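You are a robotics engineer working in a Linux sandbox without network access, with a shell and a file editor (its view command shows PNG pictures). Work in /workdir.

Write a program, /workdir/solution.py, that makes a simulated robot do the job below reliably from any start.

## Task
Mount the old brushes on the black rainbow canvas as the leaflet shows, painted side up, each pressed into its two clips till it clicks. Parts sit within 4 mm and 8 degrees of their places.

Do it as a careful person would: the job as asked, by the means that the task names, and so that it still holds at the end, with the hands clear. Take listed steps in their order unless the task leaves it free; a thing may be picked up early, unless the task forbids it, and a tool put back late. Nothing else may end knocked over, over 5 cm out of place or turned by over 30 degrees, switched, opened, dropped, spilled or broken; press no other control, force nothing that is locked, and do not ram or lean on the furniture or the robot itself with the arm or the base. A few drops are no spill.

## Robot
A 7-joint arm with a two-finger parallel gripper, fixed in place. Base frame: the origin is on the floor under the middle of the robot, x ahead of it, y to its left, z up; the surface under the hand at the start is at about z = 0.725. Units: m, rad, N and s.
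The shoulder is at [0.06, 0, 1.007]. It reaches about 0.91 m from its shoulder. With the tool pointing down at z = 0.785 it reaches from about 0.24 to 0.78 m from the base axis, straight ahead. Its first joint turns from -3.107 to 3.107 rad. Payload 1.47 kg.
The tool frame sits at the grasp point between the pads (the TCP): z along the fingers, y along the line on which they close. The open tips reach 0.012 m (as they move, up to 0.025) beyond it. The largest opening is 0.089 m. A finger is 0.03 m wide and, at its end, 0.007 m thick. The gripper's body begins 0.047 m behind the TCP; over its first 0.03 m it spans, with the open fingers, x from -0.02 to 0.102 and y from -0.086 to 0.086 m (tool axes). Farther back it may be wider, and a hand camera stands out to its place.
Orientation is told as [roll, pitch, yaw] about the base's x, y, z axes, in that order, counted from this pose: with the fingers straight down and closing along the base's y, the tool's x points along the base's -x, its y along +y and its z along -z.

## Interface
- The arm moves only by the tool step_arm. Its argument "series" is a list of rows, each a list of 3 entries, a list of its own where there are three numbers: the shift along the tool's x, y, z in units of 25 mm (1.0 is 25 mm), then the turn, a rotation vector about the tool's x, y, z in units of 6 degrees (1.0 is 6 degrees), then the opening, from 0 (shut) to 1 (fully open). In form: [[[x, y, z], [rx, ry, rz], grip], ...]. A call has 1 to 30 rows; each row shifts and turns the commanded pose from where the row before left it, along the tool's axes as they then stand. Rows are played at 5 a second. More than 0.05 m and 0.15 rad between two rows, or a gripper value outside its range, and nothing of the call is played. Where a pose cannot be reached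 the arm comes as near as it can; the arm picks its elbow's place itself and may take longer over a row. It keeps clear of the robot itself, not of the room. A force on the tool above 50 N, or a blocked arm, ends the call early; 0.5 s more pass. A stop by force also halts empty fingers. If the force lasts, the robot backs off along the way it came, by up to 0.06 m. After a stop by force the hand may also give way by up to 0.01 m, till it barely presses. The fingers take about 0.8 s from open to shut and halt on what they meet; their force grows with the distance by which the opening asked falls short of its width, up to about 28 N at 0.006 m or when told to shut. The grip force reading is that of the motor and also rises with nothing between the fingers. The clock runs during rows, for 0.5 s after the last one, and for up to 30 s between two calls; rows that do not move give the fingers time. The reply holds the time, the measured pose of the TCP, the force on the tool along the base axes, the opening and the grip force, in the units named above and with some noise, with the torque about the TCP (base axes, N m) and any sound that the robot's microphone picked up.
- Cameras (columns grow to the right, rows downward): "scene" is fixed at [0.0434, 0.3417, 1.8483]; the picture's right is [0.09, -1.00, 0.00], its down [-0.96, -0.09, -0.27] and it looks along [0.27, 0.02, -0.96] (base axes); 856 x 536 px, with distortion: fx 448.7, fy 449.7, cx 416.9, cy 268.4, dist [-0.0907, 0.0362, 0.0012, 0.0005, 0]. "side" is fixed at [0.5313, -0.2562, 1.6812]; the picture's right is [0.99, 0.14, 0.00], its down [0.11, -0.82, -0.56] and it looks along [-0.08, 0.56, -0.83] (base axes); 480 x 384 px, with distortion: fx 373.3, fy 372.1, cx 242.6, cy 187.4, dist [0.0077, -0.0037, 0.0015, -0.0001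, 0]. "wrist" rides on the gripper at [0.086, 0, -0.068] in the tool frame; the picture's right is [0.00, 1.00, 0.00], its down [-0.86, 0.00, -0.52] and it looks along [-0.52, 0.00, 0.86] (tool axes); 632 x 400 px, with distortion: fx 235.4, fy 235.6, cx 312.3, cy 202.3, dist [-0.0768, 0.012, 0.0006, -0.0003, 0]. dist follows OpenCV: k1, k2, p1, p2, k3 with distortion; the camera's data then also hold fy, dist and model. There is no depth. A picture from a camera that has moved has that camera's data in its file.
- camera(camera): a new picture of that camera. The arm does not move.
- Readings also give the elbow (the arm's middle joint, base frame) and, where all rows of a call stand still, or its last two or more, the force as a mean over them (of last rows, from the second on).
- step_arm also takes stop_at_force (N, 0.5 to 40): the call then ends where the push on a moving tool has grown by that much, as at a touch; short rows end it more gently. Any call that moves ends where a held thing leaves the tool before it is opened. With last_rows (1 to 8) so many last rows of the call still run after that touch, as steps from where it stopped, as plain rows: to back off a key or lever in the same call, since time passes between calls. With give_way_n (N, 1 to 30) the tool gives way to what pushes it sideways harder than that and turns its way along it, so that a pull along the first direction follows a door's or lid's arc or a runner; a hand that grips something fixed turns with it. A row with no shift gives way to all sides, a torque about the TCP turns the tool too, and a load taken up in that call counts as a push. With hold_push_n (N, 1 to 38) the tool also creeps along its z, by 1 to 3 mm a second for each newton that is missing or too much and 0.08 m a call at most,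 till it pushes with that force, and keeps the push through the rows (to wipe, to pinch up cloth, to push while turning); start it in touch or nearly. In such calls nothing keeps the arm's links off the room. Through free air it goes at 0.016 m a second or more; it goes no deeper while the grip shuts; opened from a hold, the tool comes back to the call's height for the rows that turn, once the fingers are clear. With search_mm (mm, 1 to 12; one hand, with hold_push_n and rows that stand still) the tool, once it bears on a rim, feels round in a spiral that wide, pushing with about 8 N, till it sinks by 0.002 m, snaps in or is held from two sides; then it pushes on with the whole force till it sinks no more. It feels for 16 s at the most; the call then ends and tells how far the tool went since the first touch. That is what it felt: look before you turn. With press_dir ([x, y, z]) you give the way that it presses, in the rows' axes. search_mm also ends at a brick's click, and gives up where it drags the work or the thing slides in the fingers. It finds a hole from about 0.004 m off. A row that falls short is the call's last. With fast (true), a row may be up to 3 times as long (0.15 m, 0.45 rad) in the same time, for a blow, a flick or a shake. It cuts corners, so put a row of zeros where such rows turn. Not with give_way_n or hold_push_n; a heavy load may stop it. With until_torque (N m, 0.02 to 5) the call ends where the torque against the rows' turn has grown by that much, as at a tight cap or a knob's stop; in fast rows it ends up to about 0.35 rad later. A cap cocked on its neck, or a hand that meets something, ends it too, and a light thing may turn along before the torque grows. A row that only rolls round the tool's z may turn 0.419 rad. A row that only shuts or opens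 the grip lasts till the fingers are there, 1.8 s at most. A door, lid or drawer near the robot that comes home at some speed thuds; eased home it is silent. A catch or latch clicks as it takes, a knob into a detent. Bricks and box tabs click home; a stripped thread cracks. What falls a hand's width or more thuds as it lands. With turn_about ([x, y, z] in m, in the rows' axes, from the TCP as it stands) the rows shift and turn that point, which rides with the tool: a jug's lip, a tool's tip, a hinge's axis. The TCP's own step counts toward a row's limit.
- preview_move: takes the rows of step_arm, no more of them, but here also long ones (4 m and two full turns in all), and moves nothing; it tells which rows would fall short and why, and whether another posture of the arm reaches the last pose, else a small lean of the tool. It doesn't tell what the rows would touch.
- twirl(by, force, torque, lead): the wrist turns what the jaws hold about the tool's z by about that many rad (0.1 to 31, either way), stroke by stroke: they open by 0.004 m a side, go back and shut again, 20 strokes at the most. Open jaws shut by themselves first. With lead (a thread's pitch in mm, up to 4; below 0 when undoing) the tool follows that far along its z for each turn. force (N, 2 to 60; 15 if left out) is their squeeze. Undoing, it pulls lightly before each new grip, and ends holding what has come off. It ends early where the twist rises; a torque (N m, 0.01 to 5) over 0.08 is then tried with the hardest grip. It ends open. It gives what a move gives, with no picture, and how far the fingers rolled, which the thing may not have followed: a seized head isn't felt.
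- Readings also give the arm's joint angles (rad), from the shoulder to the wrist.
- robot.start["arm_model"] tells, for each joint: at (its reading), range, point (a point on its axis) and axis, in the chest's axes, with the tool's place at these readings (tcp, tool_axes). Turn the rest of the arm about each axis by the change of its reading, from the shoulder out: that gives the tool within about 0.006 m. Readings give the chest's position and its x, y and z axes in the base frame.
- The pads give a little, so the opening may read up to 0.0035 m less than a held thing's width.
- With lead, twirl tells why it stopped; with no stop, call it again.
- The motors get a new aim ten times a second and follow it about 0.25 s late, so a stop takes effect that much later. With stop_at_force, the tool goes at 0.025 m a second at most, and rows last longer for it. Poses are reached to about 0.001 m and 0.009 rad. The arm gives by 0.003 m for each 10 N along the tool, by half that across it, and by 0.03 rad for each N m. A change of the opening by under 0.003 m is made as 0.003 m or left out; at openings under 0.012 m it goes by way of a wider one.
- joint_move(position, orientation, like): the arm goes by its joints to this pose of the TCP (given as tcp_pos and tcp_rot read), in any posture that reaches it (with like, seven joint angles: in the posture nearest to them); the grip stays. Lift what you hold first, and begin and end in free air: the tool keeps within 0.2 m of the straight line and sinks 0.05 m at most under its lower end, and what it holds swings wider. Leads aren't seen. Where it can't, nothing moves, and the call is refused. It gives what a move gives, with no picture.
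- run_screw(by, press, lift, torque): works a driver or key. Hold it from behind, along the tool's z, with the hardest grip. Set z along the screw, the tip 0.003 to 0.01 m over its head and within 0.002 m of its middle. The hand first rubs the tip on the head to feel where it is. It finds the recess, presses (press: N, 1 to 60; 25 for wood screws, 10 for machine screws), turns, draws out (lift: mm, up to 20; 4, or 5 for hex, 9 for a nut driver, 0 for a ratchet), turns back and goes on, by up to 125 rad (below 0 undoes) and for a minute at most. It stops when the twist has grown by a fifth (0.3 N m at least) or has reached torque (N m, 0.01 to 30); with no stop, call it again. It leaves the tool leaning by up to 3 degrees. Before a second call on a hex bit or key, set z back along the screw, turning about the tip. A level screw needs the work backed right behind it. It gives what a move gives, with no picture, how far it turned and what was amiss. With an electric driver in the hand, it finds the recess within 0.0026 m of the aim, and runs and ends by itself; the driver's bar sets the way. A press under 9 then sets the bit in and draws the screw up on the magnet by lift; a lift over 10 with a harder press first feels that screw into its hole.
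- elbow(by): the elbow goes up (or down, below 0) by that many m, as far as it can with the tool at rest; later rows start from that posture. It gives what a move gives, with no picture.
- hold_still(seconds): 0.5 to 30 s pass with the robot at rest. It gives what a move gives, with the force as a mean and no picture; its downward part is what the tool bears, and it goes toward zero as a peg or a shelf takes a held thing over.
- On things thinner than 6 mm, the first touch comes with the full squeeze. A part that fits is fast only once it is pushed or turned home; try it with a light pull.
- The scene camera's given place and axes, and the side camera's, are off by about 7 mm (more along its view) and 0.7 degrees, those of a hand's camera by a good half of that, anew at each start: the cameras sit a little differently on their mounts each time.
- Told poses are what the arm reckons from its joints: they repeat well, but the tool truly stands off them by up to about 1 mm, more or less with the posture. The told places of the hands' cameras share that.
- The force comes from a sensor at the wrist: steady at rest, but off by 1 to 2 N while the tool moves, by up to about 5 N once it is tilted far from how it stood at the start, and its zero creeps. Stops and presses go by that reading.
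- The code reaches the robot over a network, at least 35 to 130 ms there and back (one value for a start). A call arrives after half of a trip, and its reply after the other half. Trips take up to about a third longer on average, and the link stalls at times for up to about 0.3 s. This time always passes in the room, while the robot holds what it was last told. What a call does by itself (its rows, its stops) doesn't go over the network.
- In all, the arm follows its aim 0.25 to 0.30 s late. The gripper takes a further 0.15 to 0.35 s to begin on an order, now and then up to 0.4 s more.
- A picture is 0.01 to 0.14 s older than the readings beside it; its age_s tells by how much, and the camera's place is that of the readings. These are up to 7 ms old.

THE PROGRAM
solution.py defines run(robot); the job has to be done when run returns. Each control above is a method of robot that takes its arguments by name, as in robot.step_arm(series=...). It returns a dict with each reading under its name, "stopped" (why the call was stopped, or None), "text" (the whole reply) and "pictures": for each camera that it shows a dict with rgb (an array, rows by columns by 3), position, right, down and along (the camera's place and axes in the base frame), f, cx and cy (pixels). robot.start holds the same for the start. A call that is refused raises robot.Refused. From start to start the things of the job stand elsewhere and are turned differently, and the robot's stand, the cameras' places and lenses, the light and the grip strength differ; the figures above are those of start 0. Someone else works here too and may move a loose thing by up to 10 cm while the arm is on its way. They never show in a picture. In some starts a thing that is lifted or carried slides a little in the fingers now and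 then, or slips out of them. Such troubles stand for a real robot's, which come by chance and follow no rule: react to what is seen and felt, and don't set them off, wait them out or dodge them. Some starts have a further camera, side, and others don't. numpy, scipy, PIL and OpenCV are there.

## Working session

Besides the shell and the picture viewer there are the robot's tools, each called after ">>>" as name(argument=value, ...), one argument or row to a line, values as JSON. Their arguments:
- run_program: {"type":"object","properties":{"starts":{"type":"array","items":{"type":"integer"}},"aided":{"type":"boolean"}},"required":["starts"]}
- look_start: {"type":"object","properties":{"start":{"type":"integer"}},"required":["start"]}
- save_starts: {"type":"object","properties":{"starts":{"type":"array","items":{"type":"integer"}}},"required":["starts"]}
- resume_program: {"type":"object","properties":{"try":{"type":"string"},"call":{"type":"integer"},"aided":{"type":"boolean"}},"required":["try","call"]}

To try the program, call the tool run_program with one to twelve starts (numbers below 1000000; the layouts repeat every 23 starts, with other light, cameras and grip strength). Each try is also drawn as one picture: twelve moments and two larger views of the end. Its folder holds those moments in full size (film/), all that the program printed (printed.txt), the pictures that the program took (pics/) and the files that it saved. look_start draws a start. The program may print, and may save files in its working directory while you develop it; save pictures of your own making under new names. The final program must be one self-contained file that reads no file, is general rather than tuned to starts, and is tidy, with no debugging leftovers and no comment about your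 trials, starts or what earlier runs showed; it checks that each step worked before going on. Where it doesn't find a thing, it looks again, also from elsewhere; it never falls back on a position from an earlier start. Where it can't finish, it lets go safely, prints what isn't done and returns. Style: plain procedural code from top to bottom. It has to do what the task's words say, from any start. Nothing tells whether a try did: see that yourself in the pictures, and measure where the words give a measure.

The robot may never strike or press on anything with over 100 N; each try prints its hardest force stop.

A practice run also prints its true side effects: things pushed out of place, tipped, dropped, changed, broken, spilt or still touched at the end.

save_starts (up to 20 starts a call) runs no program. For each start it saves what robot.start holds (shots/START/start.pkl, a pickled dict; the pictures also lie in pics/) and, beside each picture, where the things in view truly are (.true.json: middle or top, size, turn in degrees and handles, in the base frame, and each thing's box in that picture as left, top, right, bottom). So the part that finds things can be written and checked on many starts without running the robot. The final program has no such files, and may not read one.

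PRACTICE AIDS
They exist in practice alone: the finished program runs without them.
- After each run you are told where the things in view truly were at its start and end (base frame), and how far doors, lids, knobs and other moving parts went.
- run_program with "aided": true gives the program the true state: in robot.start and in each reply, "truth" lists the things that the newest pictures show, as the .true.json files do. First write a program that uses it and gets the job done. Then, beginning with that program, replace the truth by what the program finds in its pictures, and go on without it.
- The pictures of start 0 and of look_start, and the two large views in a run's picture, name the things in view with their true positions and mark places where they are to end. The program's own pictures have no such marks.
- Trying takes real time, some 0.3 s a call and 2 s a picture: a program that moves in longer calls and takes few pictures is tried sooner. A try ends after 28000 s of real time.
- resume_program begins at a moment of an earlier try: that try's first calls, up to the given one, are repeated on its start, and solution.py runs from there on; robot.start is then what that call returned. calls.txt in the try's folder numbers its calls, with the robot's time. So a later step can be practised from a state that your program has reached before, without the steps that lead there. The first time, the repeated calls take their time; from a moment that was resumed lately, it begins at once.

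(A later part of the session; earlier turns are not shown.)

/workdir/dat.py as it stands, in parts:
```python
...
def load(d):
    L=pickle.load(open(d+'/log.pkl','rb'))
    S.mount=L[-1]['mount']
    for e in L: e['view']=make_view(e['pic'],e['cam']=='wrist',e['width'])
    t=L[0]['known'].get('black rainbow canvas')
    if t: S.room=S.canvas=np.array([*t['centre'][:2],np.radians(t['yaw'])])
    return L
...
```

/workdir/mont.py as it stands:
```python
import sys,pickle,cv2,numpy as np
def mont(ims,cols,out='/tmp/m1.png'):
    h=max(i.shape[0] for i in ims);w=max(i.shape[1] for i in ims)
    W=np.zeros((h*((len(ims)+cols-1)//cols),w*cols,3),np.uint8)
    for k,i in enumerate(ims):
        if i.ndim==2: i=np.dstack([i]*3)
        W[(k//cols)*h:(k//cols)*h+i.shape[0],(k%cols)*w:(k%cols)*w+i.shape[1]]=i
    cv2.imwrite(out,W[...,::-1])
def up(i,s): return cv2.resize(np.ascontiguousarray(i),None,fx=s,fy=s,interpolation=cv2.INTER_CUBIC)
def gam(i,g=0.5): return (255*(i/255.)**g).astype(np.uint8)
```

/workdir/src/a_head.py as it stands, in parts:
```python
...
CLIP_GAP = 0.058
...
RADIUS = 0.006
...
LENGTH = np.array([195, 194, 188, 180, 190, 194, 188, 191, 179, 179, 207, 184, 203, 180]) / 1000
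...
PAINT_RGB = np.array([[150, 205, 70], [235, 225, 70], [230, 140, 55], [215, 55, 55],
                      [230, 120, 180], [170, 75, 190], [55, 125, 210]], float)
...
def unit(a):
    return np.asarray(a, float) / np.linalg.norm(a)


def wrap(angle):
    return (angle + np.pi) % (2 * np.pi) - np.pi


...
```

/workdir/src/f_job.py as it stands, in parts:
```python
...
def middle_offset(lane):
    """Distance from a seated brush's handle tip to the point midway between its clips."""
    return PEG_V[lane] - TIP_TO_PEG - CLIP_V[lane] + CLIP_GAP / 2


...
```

```bash
cd /workdir && cat > v33.py <<'E'
from dat import *
C=pickle.load(open('lanes2.pkl','rb'))
def rd(c,lam,lim):
    lane=c['lane'];tint = unit(PAINT_RGB[lane // 2] - PAINT_RGB[lane // 2].mean())
    along, across = np.arange(-0.008, LENGTH[lane] - 0.082, 0.0005), np.arange(-0.011, 0.0111, 0.00025)
    shaft = (along > 0.03) & (np.abs(along - middle_offset(lane) + CLIP_GAP / 2) > 0.009)
    rolls=np.radians(np.arange(-172.5, 181, 7.5));profiles=[];models=[]
    for rgb,slant in zip(c['rgb'],(-0.805,0.805)):
        paint = rgb @ tint / (rgb.mean(-1) + 60)
        paint -= np.median(paint[:6])
        glare = np.clip((rgb.min(-1) - 120) / 60, 0, 1) * (np.abs(across) < 0.005)
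        profiles.append([paint[shaft].mean(0), glare[shaft].mean(0)])
        angle = slant + np.arcsin(np.clip(across / RADIUS, -1, 1)) - rolls[:, None]
        painted = np.clip((np.radians(135) - np.abs(wrap(angle))) / np.radians(30), 0, 1) * (np.abs(across) < RADIUS)
        models.append(cv2.GaussianBlur(painted, (13, 1), 2.5)[:,8:-8])
    top=max(np.percentile([p[0][8:-8] for p in profiles], 85), 0.12);err=0
    for (paint,glare),model in zip(profiles,models):
        seen = np.clip(2 * paint / top - 0.4 + glare, 0, 1)
        err=err+np.min([np.abs(model-seen[8+k:len(seen)-8+k]).mean(1)+lam*k*k for k in range(-lim,lim+1)],0)/2
    return int(round(np.degrees(rolls[err.argmin()]))),1-err.min()
from collections import Counter
for lam,lim in ((0,0),(0.001,7),(0.0004,7),(0.0001,7)):
    un=[abs(rd(c,lam,lim)[0]) for c in C if c['tilt']<4 and abs(c['yaw'])<5]
    print(lam,sorted(Counter(un).items()),[(c['tilt'],rd(c,lam,lim)[0]) for c in C if c['tilt']>=4 and abs(c['yaw'])<170], min(rd(c,lam,lim)[1] for c in C if abs(c['yaw'])<5))
E
python v33.py
```

```text
0 [(0, 40), (7, 46), (15, 25), (22, 8), (30, 5), (38, 1)] [(45, -22), (45, -22), (22, 30), (24, 30), (45, 30), (45, 38), (26, 38), (13, -22), (29, 22), (45, 30), (45, 38), (45, -45), (45, -45), (45, -45), (45, -38), (45, -45), (90, 98), (45, 38), (45, -45), (45, -45), (45, -45)] 0.8900989499910831
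0.001 [(0, 19), (7, 86), (15, 19), (22, 1)] [(45, -22), (45, -22), (22, 15), (24, 30), (45, 38), (45, 38), (26, 30), (13, 7), (29, 15), (45, 30), (45, 38), (45, -38), (45, -45), (45, -38), (45, -38), (45, -38), (90, 90), (45, 38), (45, -38), (45, -38), (45, -45)] 0.9279922008555297
0.0004 [(0, 22), (7, 83), (15, 19), (22, 1)] [(45, -22), (45, -22), (22, 15), (24, 30), (45, 38), (45, 38), (26, 30), (13, 7), (29, 15), (45, 30), (45, 38), (45, -30), (45, -38), (45, -38), (45, -38), (45, -38), (90, 90), (45, 38), (45, -38), (45, -38), (45, -45)] 0.9422669767070704
0.0001 [(0, 24), (7, 78), (15, 22), (22, 1)] [(45, -22), (45, -22), (22, 7), (24, 30), (45, 38), (45, 38), (26, 30), (13, 7), (29, 15), (45, 30), (45, 38), (45, -30), (45, -38), (45, -38), (45, -38), (45, -38), (90, 90), (45, 38), (45, -38), (45, -38), (45, -45)] 0.9425669767070703
```

```bash
cd /workdir && grep -h "truth in hand carry" runs/016_start{25,34,35,36,39,40,42}/dbg.txt | sed 's/.*carry \[//; s/\]//' | awk '{ if ($1*$1>6 || $3*$3>6) print}' ; cat > v34.py <<'E'
from dat import *
L=load(sys.argv[1]);calls=list(map(int,sys.argv[2].split(',')))
mont([e['pic']['rgb'] for e in L if e['call'] in calls],2)
E
python v34.py runs/016_start32 71,73,105,107
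```

```text
-0.864  0.339  2.728 35
```

View /tmp/m1.png

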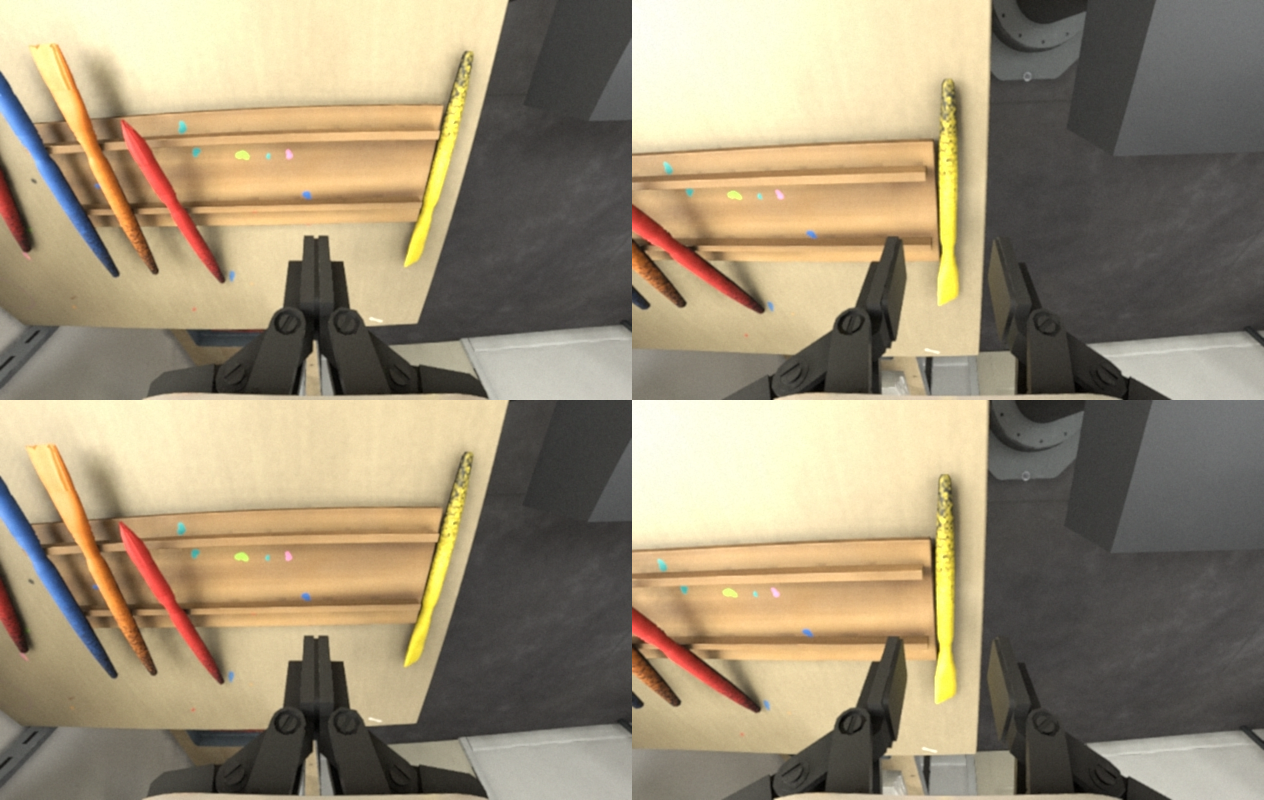

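```bash
cd /workdir && ls && wc -l src/* && cat src/a_head.py src/b_cam.py src/c_canvas.py src/d_arm.py
```

```text
__pycache__
ba0.py
cal009.pkl
close.pkl
d22.npy
dat.py
ex1.py
ex2.py
ex3.py
ex4.py
ex5.py
ex6.py
fin.py
geo.py
kin.py
lane.sh
lanes.pkl
lanes2.pkl
lib0.py
mk.sh
mont.py
o1.py
o2.py
ortho0.py
par.sh
pics
pl.sh
plotlay.py
r2.py
reach.py
runs
short.sh
shots
solution.py
src
start0
t1.py
truth.py
v1.py
v10.py
v11.py
v12.py
v13.py
v14.py
v15.py
v16.py
v17.py
v18.py
v19.py
v2.py
v20.py
v21.py
v22.py
v23.py
v24.py
v25.py
v26.py
v27.py
v28.py
v29.py
v3.py
v30.py
v31.py
v32.py
v33.py
v34.py
v4.py
v5.py
v6.py
v7.py
v8.py
v9.py
   56 src/a_head.py
   56 src/b_cam.py
  158 src/c_canvas.py
  196 src/d_arm.py
   54 src/dev.py
  296 src/e_brush.py
   15 src/e_stub.py
  494 src/f_job.py
 1325 total
"""Mounts the fourteen painted brushes in their clips on the rainbow canvas, lane by lane."""
from types import SimpleNamespace

import cv2
import numpy as np
from scipy.optimize import least_squares
from scipy.spatial.transform import Rotation

# Sizes of the kit, in m. Canvas axes: u to the right along the paint, v from the paint to the pegs.
TABLE_Z = 0.725
CANVAS_Z = REST_Z = TABLE_Z + 0.018
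HALF_U, HALF_V = 0.202, 0.126
LANE_U = (np.arange(14) - 6.5) * 0.027
PEG_V = np.array([103, 99.25, 94.5, 78.75, 90.25, 95, 98.75, 96, 83.5, 83.75, 113.75, 91, 105.5, 86]) / 1000
CLIP_V = np.array([26.75, 27.5, 25.5, 21.5, 23, 20.25, 29.5, 28, 23.5, 27.5, 28.5, 25.25, 25.25, 24.75]) / 1000
CLIP_GAP = 0.058
PEG_HEIGHT = 0.020
SEAT_HEIGHT = 0.014
TIP_TO_PEG = 0.0059
RADIUS = 0.006

# The leaflet's order: two lanes for each colour; a head width of 0 stands for a pointed brush.
COLOURS = ["green", "yellow", "orange", "red", "pink", "purple", "blue"]
LENGTH = np.array([195, 194, 188, 180, 190, 194, 188, 191, 179, 179, 207, 184, 203, 180]) / 1000
HEAD_WIDTH = np.array([20, 0, 22, 0, 0, 19, 20, 0, 18, 0, 0, 23, 0, 19]) / 1000
PAINT_RGB = np.array([[150, 205, 70], [235, 225, 70], [230, 140, 55], [215, 55, 55],
                      [230, 120, 180], [170, 75, 190], [55, 125, 210]], float)

UP = np.array([0.0, 0.0, 1.0])
S = SimpleNamespace()


def unit(a):
    return np.asarray(a, float) / np.linalg.norm(a)


def wrap(angle):
    return (angle + np.pi) % (2 * np.pi) - np.pi


def turn(vector):
    return cv2.Rodrigues(np.asarray(vector, float))[0]


def turn_vector(matrix):
    return Rotation.from_matrix(matrix).as_rotvec()


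def level(angle):
    return np.array([np.cos(angle), np.sin(angle), 0.0])


def bearing(a):
    return np.arctan2(a[1], a[0])


# ---------------------------------------------------------------- cameras

def make_view(picture, on_hand=True, opening=0.0):
    u, _, vt = np.linalg.svd(np.array([picture["right"], picture["down"], picture["along"]], float).T)
    return SimpleNamespace(rgb=np.asarray(picture["rgb"], np.float32), axes=u @ vt, on_hand=on_hand, opening=opening,
                           place=np.array(picture["position"], float), dist=np.array(picture.get("dist", [0] * 5), float),
                           focal=np.array([picture["f"], picture.get("fy", picture["f"])], float),
                           middle=np.array([picture["cx"], picture["cy"]], float))


def eye(view):
    """Place and axes of a view's camera, corrected for how the hand camera sits on its mount."""
    if not view.on_hand:
        return view.place, view.axes
    return view.place + view.axes @ S.mount[:3], view.axes @ turn(S.mount[3:])


def project(view, points):
    place, axes = eye(view)
    c = (points - place) @ axes
    depth = np.maximum(c[..., 2], 0.5 * np.hypot(c[..., 0], c[..., 1]) + 1e-9)
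    x, y = c[..., 0] / depth, c[..., 1] / depth
    k1, k2, p1, p2, k3 = view.dist
    r2 = x * x + y * y
    k = 1 + r2 * (k1 + r2 * (k2 + r2 * k3))
    bent = np.stack([x * k + 2 * p1 * x * y + p2 * (r2 + 2 * x * x), y * k + p1 * (r2 + 2 * y * y) + 2 * p2 * x * y], -1)
    return bent * view.focal + view.middle


def sample(view, points, image=None):
    """Colours at a 2-d array of points, and where these are in the picture and not behind the fingers."""
    px = project(view, points).astype(np.float32)
    height, width = view.rgb.shape[:2]
    x, y = px[..., 0], px[..., 1]
    seen = (x > 1) & (x < width - 2) & (y > 1) & (y < height - 2)
    if view.on_hand:
        side, down = np.abs(x - view.middle[0]) / view.focal[0], (y - view.middle[1]) / view.focal[1]
        inner = view.opening * 4.0
        outer = inner + 0.17 + 0.55 * np.maximum(down - 0.1, 0) + 1.5 * np.maximum(down - 0.5, 0)
        seen &= ~((down > 0.06) & (side > inner - 0.04) & (side < outer)) & (down < 0.6)
    return cv2.remap(view.rgb if image is None else image, x, y, cv2.INTER_LINEAR), seen


def grid(origin, across, along):
    """Points origin + across[j] + along[i] as rows by columns."""
    return origin + across[None, :, :] + along[:, None, :]


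def peak(values):
    """Index of each row's maximum, refined by a parabola, and its height."""
    rows = np.arange(len(values))
    i = np.clip(values.argmax(1), 1, values.shape[1] - 2)
    a, b, c = values[rows, i - 1], values[rows, i], values[rows, i + 1]
    return i + np.clip(0.5 * (a - c) / np.minimum(a - 2 * b + c, -1e-9), -1, 1), b


# ---------------------------------------------------------------- canvas

def canvas_axes(canvas=None):
    yaw = (S.canvas if canvas is None else canvas)[2]
    return level(yaw), level(yaw + np.pi / 2)


def on_canvas(u, v, height=0.0, canvas=None):
    """Base-frame place of canvas coordinates; a canvas pose is [x, y, yaw]."""
    canvas = S.canvas if canvas is None else canvas
    eu, ev = canvas_axes(canvas)
    return np.append(canvas[:2], CANVAS_Z) + np.multiply.outer(u, eu) + np.multiply.outer(v, ev) + np.multiply.outer(height, UP)


def in_canvas(points, canvas=None):
    canvas = S.canvas if canvas is None else canvas
    return (points - np.append(canvas[:2], CANVAS_Z)) @ np.array([*canvas_axes(canvas), UP]).T


def spot_canvas(view):
    """Rough canvas pose from its row of paint bands and its black face, with the match's quality."""
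    step, size, pad = 0.005, 360, 64
    ticks = (np.arange(size) - size / 2) * step
    points = grid(np.array([0.06, 0, CANVAS_Z]), np.outer(ticks, [1, 0, 0]), np.outer(ticks, [0, 1, 0]))
    rgb, seen = sample(view, points, cv2.GaussianBlur(view.rgb, (0, 0), 1.5))
    rgb = cv2.GaussianBlur(rgb, (0, 0), 1.0)
    marks = [((k - 3) * 0.054 + du, -0.108, PAINT_RGB[k]) for k in range(7) for du in (-0.014, 0.014)]
    marks += [(u, v, [65, 65, 68]) for u in (-0.185, -0.06, 0.06, 0.185) for v in (-0.02, 0.108)]
    marks += [(u, v, [185, 170, 135]) for u, v in ((-0.216, -0.1), (0.216, -0.1), (-0.216, 0.1), (0.216, 0.1),
                                                   (-0.1, 0.14), (0.1, 0.14))]
    opponent = np.array([[1, -1, 0], [0.5, 0.5, -1], [0.25, 0.25, 0.25]], np.float32).T
    wanted = np.array([m[2] for m in marks], np.float32) @ opponent
    wanted[:, 2] -= wanted[:, 2].mean()
    found = rgb @ opponent
    found[..., 2] -= np.percentile(view.rgb, [25, 90]).mean() * 0.75
    found = np.pad(found * seen[..., None], ((pad, pad), (pad, pad), (0, 0)))
    energy, seen = (found ** 2).sum(-1), np.pad(seen, pad).astype(np.float32)
    best = (-1, None)
    for yaw in np.radians(np.arange(0, 360, 4)):
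        product, power = np.zeros((2, size, size), np.float32)
        for (u, v, _), colour in zip(marks, wanted):
            dx, dy = pad + np.round((level(yaw) * u + level(yaw + np.pi / 2) * v)[:2] / step).astype(int)
            window = np.s_[dy:dy + size, dx:dx + size]
            product += found[window] @ colour
            power += energy[window] + (1 - seen[window]) * 0.3 * (colour @ colour)
        match = product / np.sqrt((power + 1) * (wanted ** 2).sum())
        at = np.unravel_index(match.argmax(), match.shape)
        if match[at] > best[0]:
            best = (match[at], np.append(points[at][:2], wrap(yaw)))
    return best[1], best[0]


def canvas_marks(view, canvas, reach, free_lanes):
    """Finds the canvas's edges and chalk lines near where they are expected.

    Rows: the pixel's ray in camera axes, the line's normal in (u, v), its offset along that, a weight."""
    camera = in_canvas(eye(view)[0], canvas)
    spots = []
    for sign in (-1, 1):
        if sign * camera[0] < HALF_U + 0.005:
            spots += [(sign * HALF_U, v, sign, 0, 0) for v in np.arange(-0.04, 0.12, 0.008)]
        if sign * camera[1] < HALF_V + 0.005:
            spots += [(u, sign * HALF_V, 0, sign, 0) for u in np.arange(-0.192, 0.193, 0.008)]
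    if reach < 0.007:
        spots += [(LANE_U[k], v, 1, 0, 1) for k in free_lanes for v in np.arange(-0.02, PEG_V[k] - 0.014, 0.012)]
    spots = np.array(spots)
    step = 0.0003
    offsets = np.arange(-reach - 0.003, reach + 0.003, step)
    normal, chalk = spots[:, 2:4], spots[:, 4] > 0
    profiles, seen = 0, True
    for slide in np.linspace(-0.003, 0.003, 5):
        uv = spots[:, None, :2] + offsets[None, :, None] * normal[:, None] + slide * normal[:, None, ::-1]
        rgb, visible = sample(view, on_canvas(uv[..., 0], uv[..., 1], canvas=canvas))
        profiles, seen = profiles + rgb / 5, seen & visible.all(1)
    profiles = cv2.GaussianBlur(profiles, (9, 1), 1.7)
    grey = profiles.mean(-1)
    ridge = grey[:, 10:-10] - np.maximum(grey[:, 2:-18], grey[:, 18:-2])
    change = profiles[:, 13:-7] - profiles[:, 7:-13]
    edge = np.where(normal[:, 1:] < 0, np.linalg.norm(change, axis=-1), change.mean(-1))
    index, strength = peak(np.where(chalk[:, None], ridge, edge))
    shift = offsets[10] + index * step
    good = seen & (strength > np.where(chalk, 4, 12)) & (np.abs(shift) < reach - 2 * step)
    uv = spots[:, :2] + shift[:, None] * normal
    place, axes = eye(view)
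    rays = (on_canvas(uv[:, 0], uv[:, 1], canvas=canvas) - place) @ axes
    return np.column_stack([rays, normal, (spots[:, :2] * normal).sum(1), np.where(chalk, 1, 0.3)])[good], seen.sum()


def mark_errors(view, marks, canvas):
    place, axes = eye(view)
    rays = marks[:, :3] @ axes.T
    points = in_canvas(place + rays * ((CANVAS_Z - place[2]) / rays[:, 2])[:, None], canvas)
    return (points[:, :2] * marks[:, 3:5]).sum(1) - marks[:, 5]


def fit_canvas(views, canvas, reaches, calibrate=False, free_lanes=range(14)):
    """Refines a canvas pose, and the camera's mounting if asked. Gives the pose and the share of marks that agree."""
    def errors(x):
        if calibrate:
            S.mount = x[3:]
        fit = [mark_errors(view, m, x[:3]) * m[:, 6] / scale for view, (m, _) in zip(views, marks)]
        return np.concatenate(fit + [(x[:3] - canvas) / [0.03, 0.03, 0.2], x[3:] / 0.02])

    for reach in reaches:
        marks = [canvas_marks(view, canvas, reach, free_lanes) for view in views]
        scale = max(reach / 15, 0.0004)
        first = np.append(canvas, S.mount) if calibrate else canvas
        x = least_squares(errors, first, loss="cauchy", x_scale=0.001, max_nfev=30).x
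        errors(x)
        canvas = x[:3]
    agree = np.concatenate([m[np.abs(mark_errors(view, m, canvas)) < 0.0012] for view, (m, _) in zip(views, marks)])
    both_ways = min(np.count_nonzero(agree[:, 3]), np.count_nonzero(agree[:, 4])) >= 8
    return canvas, both_ways * len(agree) / max(sum(count for _, count in marks), 1)


# ---------------------------------------------------------------- leaflet and room

LEAFLET_LEAN = np.radians(27)
LEAFLET_PICTURES = np.array([[[-148, 87], [-44, 71], [-57, 13], [-164, 31]], [[45, 81], [153, 81], [153, 12], [45, 12]]]) / 1000


def spot_leaflet(views):
    """Pose [x, y, yaw] of the leaflet's front edge from the two dark pictures at its foot, with their contrast."""
    pairs = []
    for corners in LEAFLET_PICTURES:
        for a, b in zip(corners, np.roll(corners, -1, 0)):
            inward = unit([(b - a)[1], -(b - a)[0]])
            pairs += [[a + t * (b - a) + d * inward for d in (0.008, -0.008)] for t in (0.2, 0.5, 0.8)]
    pairs = np.array(pairs).reshape(-1, 2)
    best = np.append(on_canvas(0, 0.2)[:2], S.canvas[2])
    for span, count in (([0.16, 0.16, 0.35], (41, 41, 15)), ([0.01, 0.01, 0.05], (11, 11, 11))):
        poses = best + np.stack(np.meshgrid(*[np.linspace(-s, s, n) for s, n in zip(span, count)]), -1).reshape(-1, 3)
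        cos, sin, back = np.cos(poses[:, 2:]), np.sin(poses[:, 2:]), pairs[:, 1] * np.sin(LEAFLET_LEAN)
        points = np.stack([poses[:, :1] + cos * pairs[:, 0] - sin * back, poses[:, 1:2] + sin * pairs[:, 0] + cos * back,
                           TABLE_Z + 0 * cos + pairs[:, 1] * np.cos(LEAFLET_LEAN)], -1)
        total, number = 0, 0
        for view in views:
            white, seen = sample(view, points, np.log(cv2.GaussianBlur(view.rgb.min(-1), (0, 0), 2.0) + 30))
            seen = seen[:, ::2] & seen[:, 1::2]
            total, number = total + np.clip(white[:, 1::2] - white[:, ::2], -1, 2) * seen, number + seen
        contrast = (total / np.maximum(number, 1)).mean(1)
        best = poses[contrast.argmax()]
    return best, contrast.max()


def leaflet_gap(points):
    across, back, _ = in_canvas(points, S.leaflet).T
    height = points[:, 2] - TABLE_Z
    front = height * np.sin(LEAFLET_LEAN) - back * np.cos(LEAFLET_LEAN)
    return np.linalg.norm(np.maximum([np.abs(across) - 0.21, np.max([front, back - 0.193, height - 0.265], 0)], 0), axis=0)


def room_gap(points):
    """Distance of points from the leaflet, and from the wall, sill and shelf round the table."""
    u, v, height = in_canvas(points, S.room).T
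    return np.min([leaflet_gap(points), 0.4 - v, np.maximum(0.31 - v, 0.262 - height), np.maximum(u + 0.61, -0.08 - v)], 0)


# ---------------------------------------------------------------- arm

FULL_OPENING = 0.089
FINGER_END = 0.0245
CAMERA_AT = np.array([0.086, 0, -0.068])
CAMERA_AXES = np.array([[0, 1, 0], [-0.857, 0, -0.515], [-0.515, 0, 0.857]]).T
CARRY_Z = CANVAS_Z + 0.055
# Balls [x, y, z, radius] in tool axes that cover the camera, the gripper's body and the wrist.
HAND = np.array([[x, y, z, 0.002] for x in (0.06, 0.105) for y in (-0.023, 0.023) for z in (-0.047, -0.095)]
                + [[0, y, z, 0.025] for y in (-0.045, 0.045) for z in (-0.06, -0.1)]
                + [[0.05, 0, -0.125, 0.03], [0, 0, -0.15, 0.055], [0, 0, -0.2, 0.05], [0, 0, -0.25, 0.055]])


def tool_axes(heading, lean=(0, 0, 0)):
    """Tool with the camera toward heading, and the fingers swung from straight down by the level vector lean."""
    return turn(np.cross(lean, UP)) @ np.array([level(heading), level(heading - np.pi / 2), -UP]).T


def heading_and_lean(axes):
    flat = axes[:, 2] * [1, 1, 0]
    lean = flat * np.arctan2(np.linalg.norm(flat), -axes[2, 2]) / (np.linalg.norm(flat) + 1e-12)
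    return bearing(turn(np.cross(lean, UP)).T @ axes[:, 0]), lean


def outward(place):
    return bearing(place - S.shoulder)


def winding(place, axes):
    """How far the wrist is turned from having the camera on the side away from the robot."""
    return wrap(heading_and_lean(axes)[0] - outward(place))


def forward(joints):
    model, spin, shift, axes, points = S.model, np.eye(3), S.chest, [], []
    for axis, point, angle in zip(model["axis"], model["point"], joints - model["at"]):
        axes.append(spin @ axis)
        points.append(spin @ point + shift)
        spin = spin @ turn(axis * angle)
        shift = points[-1] - spin @ point
    return spin @ model["tcp"] + shift, spin @ model["tool_axes"].T, np.array(axes), np.array(points)


def plain_joints(place, axes):
    """Joint angles for a pose with the elbow up, or None if the pose is too near the arm's limits."""
    joints, free = np.array([outward(place), 0.4, 0, 1.8, 0, 0.9, -winding(place, axes)]), [0, 1, 3, 4, 5, 6]
    for _ in range(25):
        at, turned, joint_axes, points = forward(joints)
        error = np.append(place - at, 0.3 * cv2.Rodrigues(axes @ turned.T)[0])
        if np.linalg.norm(error) < 2e-4:
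            inside = 0.62 < joints[3] < 3.1 and joints[5] > 0.22 and abs(joints[4]) < 1.5 and abs(joints[6]) < 3.02
            return joints if inside else None
        jacobian = np.vstack([np.cross(joint_axes, at - points).T, 0.3 * joint_axes.T])[:, free]
        change = jacobian.T @ np.linalg.solve(jacobian @ jacobian.T + 1e-5 * np.eye(6), error)
        joints[free] += change * min(1, 0.5 / np.abs(change).max())
    return None


def hand_gap(place, axes):
    """Clearance of the hand and of what it holds."""
    balls = HAND if S.held is None else np.vstack([HAND, np.column_stack([S.held, [0.008, 0.008]])])
    points = place + balls[:, :3] @ axes.T
    return min((room_gap(points) - balls[:, 3]).min(), (points[:len(HAND), 2] - HAND[:, 3]).min() - CANVAS_Z - 0.012)


def pose_gap(place, axes):
    """Clearance of hand and wrist in a pose; below zero if it can't be taken."""
    if np.linalg.norm(place - 0.247 * axes[:, 2] - S.shoulder) > 0.725:
        return -1.0
    joints = plain_joints(place, axes)
    return -1.0 if joints is None else min(hand_gap(place, axes), room_gap(forward(joints)[3][5:6])[0] - 0.085)


def poses_between(start, goal, step=0.045):
    """Poses along a straight line; the wrist turns the way that keeps it off its end stops."""
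    (heading, lean), (_, goal_lean) = heading_and_lean(start[1]), heading_and_lean(goal[1])
    spin = winding(*goal) - winding(*start) + wrap(outward(goal[0]) - outward(start[0]))
    count = max(np.linalg.norm(goal[0] - start[0]) / step, np.hypot(spin, np.linalg.norm(goal_lean - lean)) / 0.125, 1)
    return [(start[0] + t * (goal[0] - start[0]), tool_axes(heading + t * spin, lean + t * (goal_lean - lean)))
            for t in np.linspace(0, 1, int(np.ceil(count)) + 1)[1:]]


def note(reply):
    S.place = np.array(reply["tcp_pos"], float)
    S.axes = Rotation.from_euler("xyz", reply["tcp_rot"]).as_matrix() @ np.diag([-1.0, 1.0, -1.0])
    S.force, S.width = np.array(reply["ft_force"], float), reply["gripper_width"]
    S.joints = np.array(reply["joint angles"], float)
    S.sounds = " ".join(line for line in reply["text"].splitlines() if line.startswith("heard"))


def play(poses, in_touch=False, **options):
    """Sends the tool through the poses. Tells whether it got through without a stop."""
    for first in range(0, len(poses), 30):
        rows = []
        for place, axes in poses[first:first + 30]:
            shift, spin = (place - S.aim[0]) @ S.aim[1], turn_vector(S.aim[1].T @ axes)
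            rows.append([(shift / 0.025).tolist(), (spin / np.radians(6)).tolist(), float(S.opening / FULL_OPENING)])
            S.aim = (place, axes)
        reply = S.robot.step_arm(series=rows, **options)
        note(reply)
        if reply["stopped"] or (not in_touch and np.linalg.norm(S.place - S.aim[0]) > 0.006):
            S.aim = (S.place, S.axes)
            return False
    if not in_touch:
        S.aim = (S.aim[0] + 0.25 * (S.place - S.aim[0]), S.aim[1] @ turn(0.25 * turn_vector(S.aim[1].T @ S.axes)))
    return True


def move(place, axes=None, step=0.045, **options):
    return play(poses_between(S.aim, (place, S.aim[1] if axes is None else axes), step), **options)


def set_opening(opening):
    S.opening = opening
    play([S.aim], in_touch=True)


def feel_down(place, axes, slow=0.01):
    """Goes to a pose, gently over the last stretch, and stops at a touch. Tells whether it touched."""
    near = (place - slow * axes[:, 2], axes)
    poses = poses_between(S.aim, near, 0.005) + poses_between(near, (place, axes), 0.002)
    return not play(poses, in_touch=True, stop_at_force=4)


def detour(pose):
    """A pose over the canvas's middle row, level with the given one, where the hand can turn freely."""
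    u, v, _ = in_canvas(pose[0], S.room)
    place = on_canvas(np.clip(u, -0.42, 0.42), np.clip(v, -0.04, 0.0), pose[0][2] - CANVAS_Z, S.room)
    wound = np.clip(winding(*pose) + wrap(outward(pose[0]) - outward(place)), -2.8, 2.8)
    return place, tool_axes(outward(place) + wound, 0.5 * heading_and_lean(pose[1])[1])


def travel(place, axes):
    """Goes to a pose in free air by a way that keeps clear of the leaflet, and settles there."""
    start, goal = S.aim, (place, axes)
    wanted = min(0.025, hand_gap(*start) - 0.002, hand_gap(*goal) - 0.002)
    ways = []
    for stops in ([], [detour(start)], [detour(goal)], [detour(start), detour(goal)]):
        stops = [start] + stops + [goal]
        poses = [pose for a, b in zip(stops, stops[1:]) for pose in poses_between(a, b)]
        radius = [np.linalg.norm((pose[0] - S.shoulder)[:2]) for pose in [start] + poses]
        lack = max(wanted - min(hand_gap(*pose) for pose in poses), min(0.27, radius[0], radius[-1]) - 0.005 - min(radius), 0)
        ways.append((lack + 0.0002 * len(stops), poses))
        if lack == 0:
            break
    return play(min(ways, key=lambda way: way[0])[1] + [goal])


def straighten_arm():
    """Swings the elbow back over the hand, which must stand high in free air."""
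    joints = plain_joints(*S.aim)
    if joints is not None and abs(S.joints[2]) > 0.3:
        orientation = Rotation.from_matrix(S.aim[1] @ np.diag([-1.0, 1.0, -1.0])).as_euler("xyz")
        try:
            note(S.robot.joint_move(position=S.aim[0].tolist(), orientation=orientation.tolist(), like=joints.tolist()))
        except S.robot.Refused:
            note(S.robot.elbow(by=0.3))
        S.aim = (S.place, S.axes)


def go_home():
    """Parks the hand high above the table's front, with the arm in its plain posture."""
    heading = outward(on_canvas(0, 0, canvas=S.room))
    travel(S.shoulder * [1, 1, 0] + 0.38 * level(heading) + 1.05 * UP, tool_axes(heading))
    straighten_arm()


def rise(by):
    """Draws the hand up along its fingers, as far as the arm reaches."""
    return move(S.aim[0] - by * S.aim[1][:, 2], step=0.02)


def look():
    view = make_view(S.robot.camera(camera="wrist")["pictures"]["wrist"], True, S.width)
    view.tool = (S.place, S.axes)
    return view


def view_from(place, axes):
    """The geometry of the view that the hand camera would have in a pose, with the fingers shut."""
    return SimpleNamespace(**{**vars(S.first_view), "place": place + axes @ CAMERA_AT, "axes": axes @ CAMERA_AXES, "opening": 0.0})


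def look_from(u, v, height, heading, lean):
    """Takes a picture from a place over the canvas's frame, or from the nearest one that the arm can take."""
    heading = S.room[2] + np.pi / 2 + np.radians(heading)
    axes = tool_axes(heading, np.radians(lean) * level(heading))
    place = on_canvas(u, v, height, S.room) - axes @ CAMERA_AT
    middle = S.shoulder * [1, 1, 0] + 0.4 * level(outward(place)) + place[2] * UP
    for share in np.linspace(0, 1, 21):
        if pose_gap(place + share * (middle - place), axes) > 0.03:
            break
    travel(place + share * (middle - place), axes)
    return look()
```

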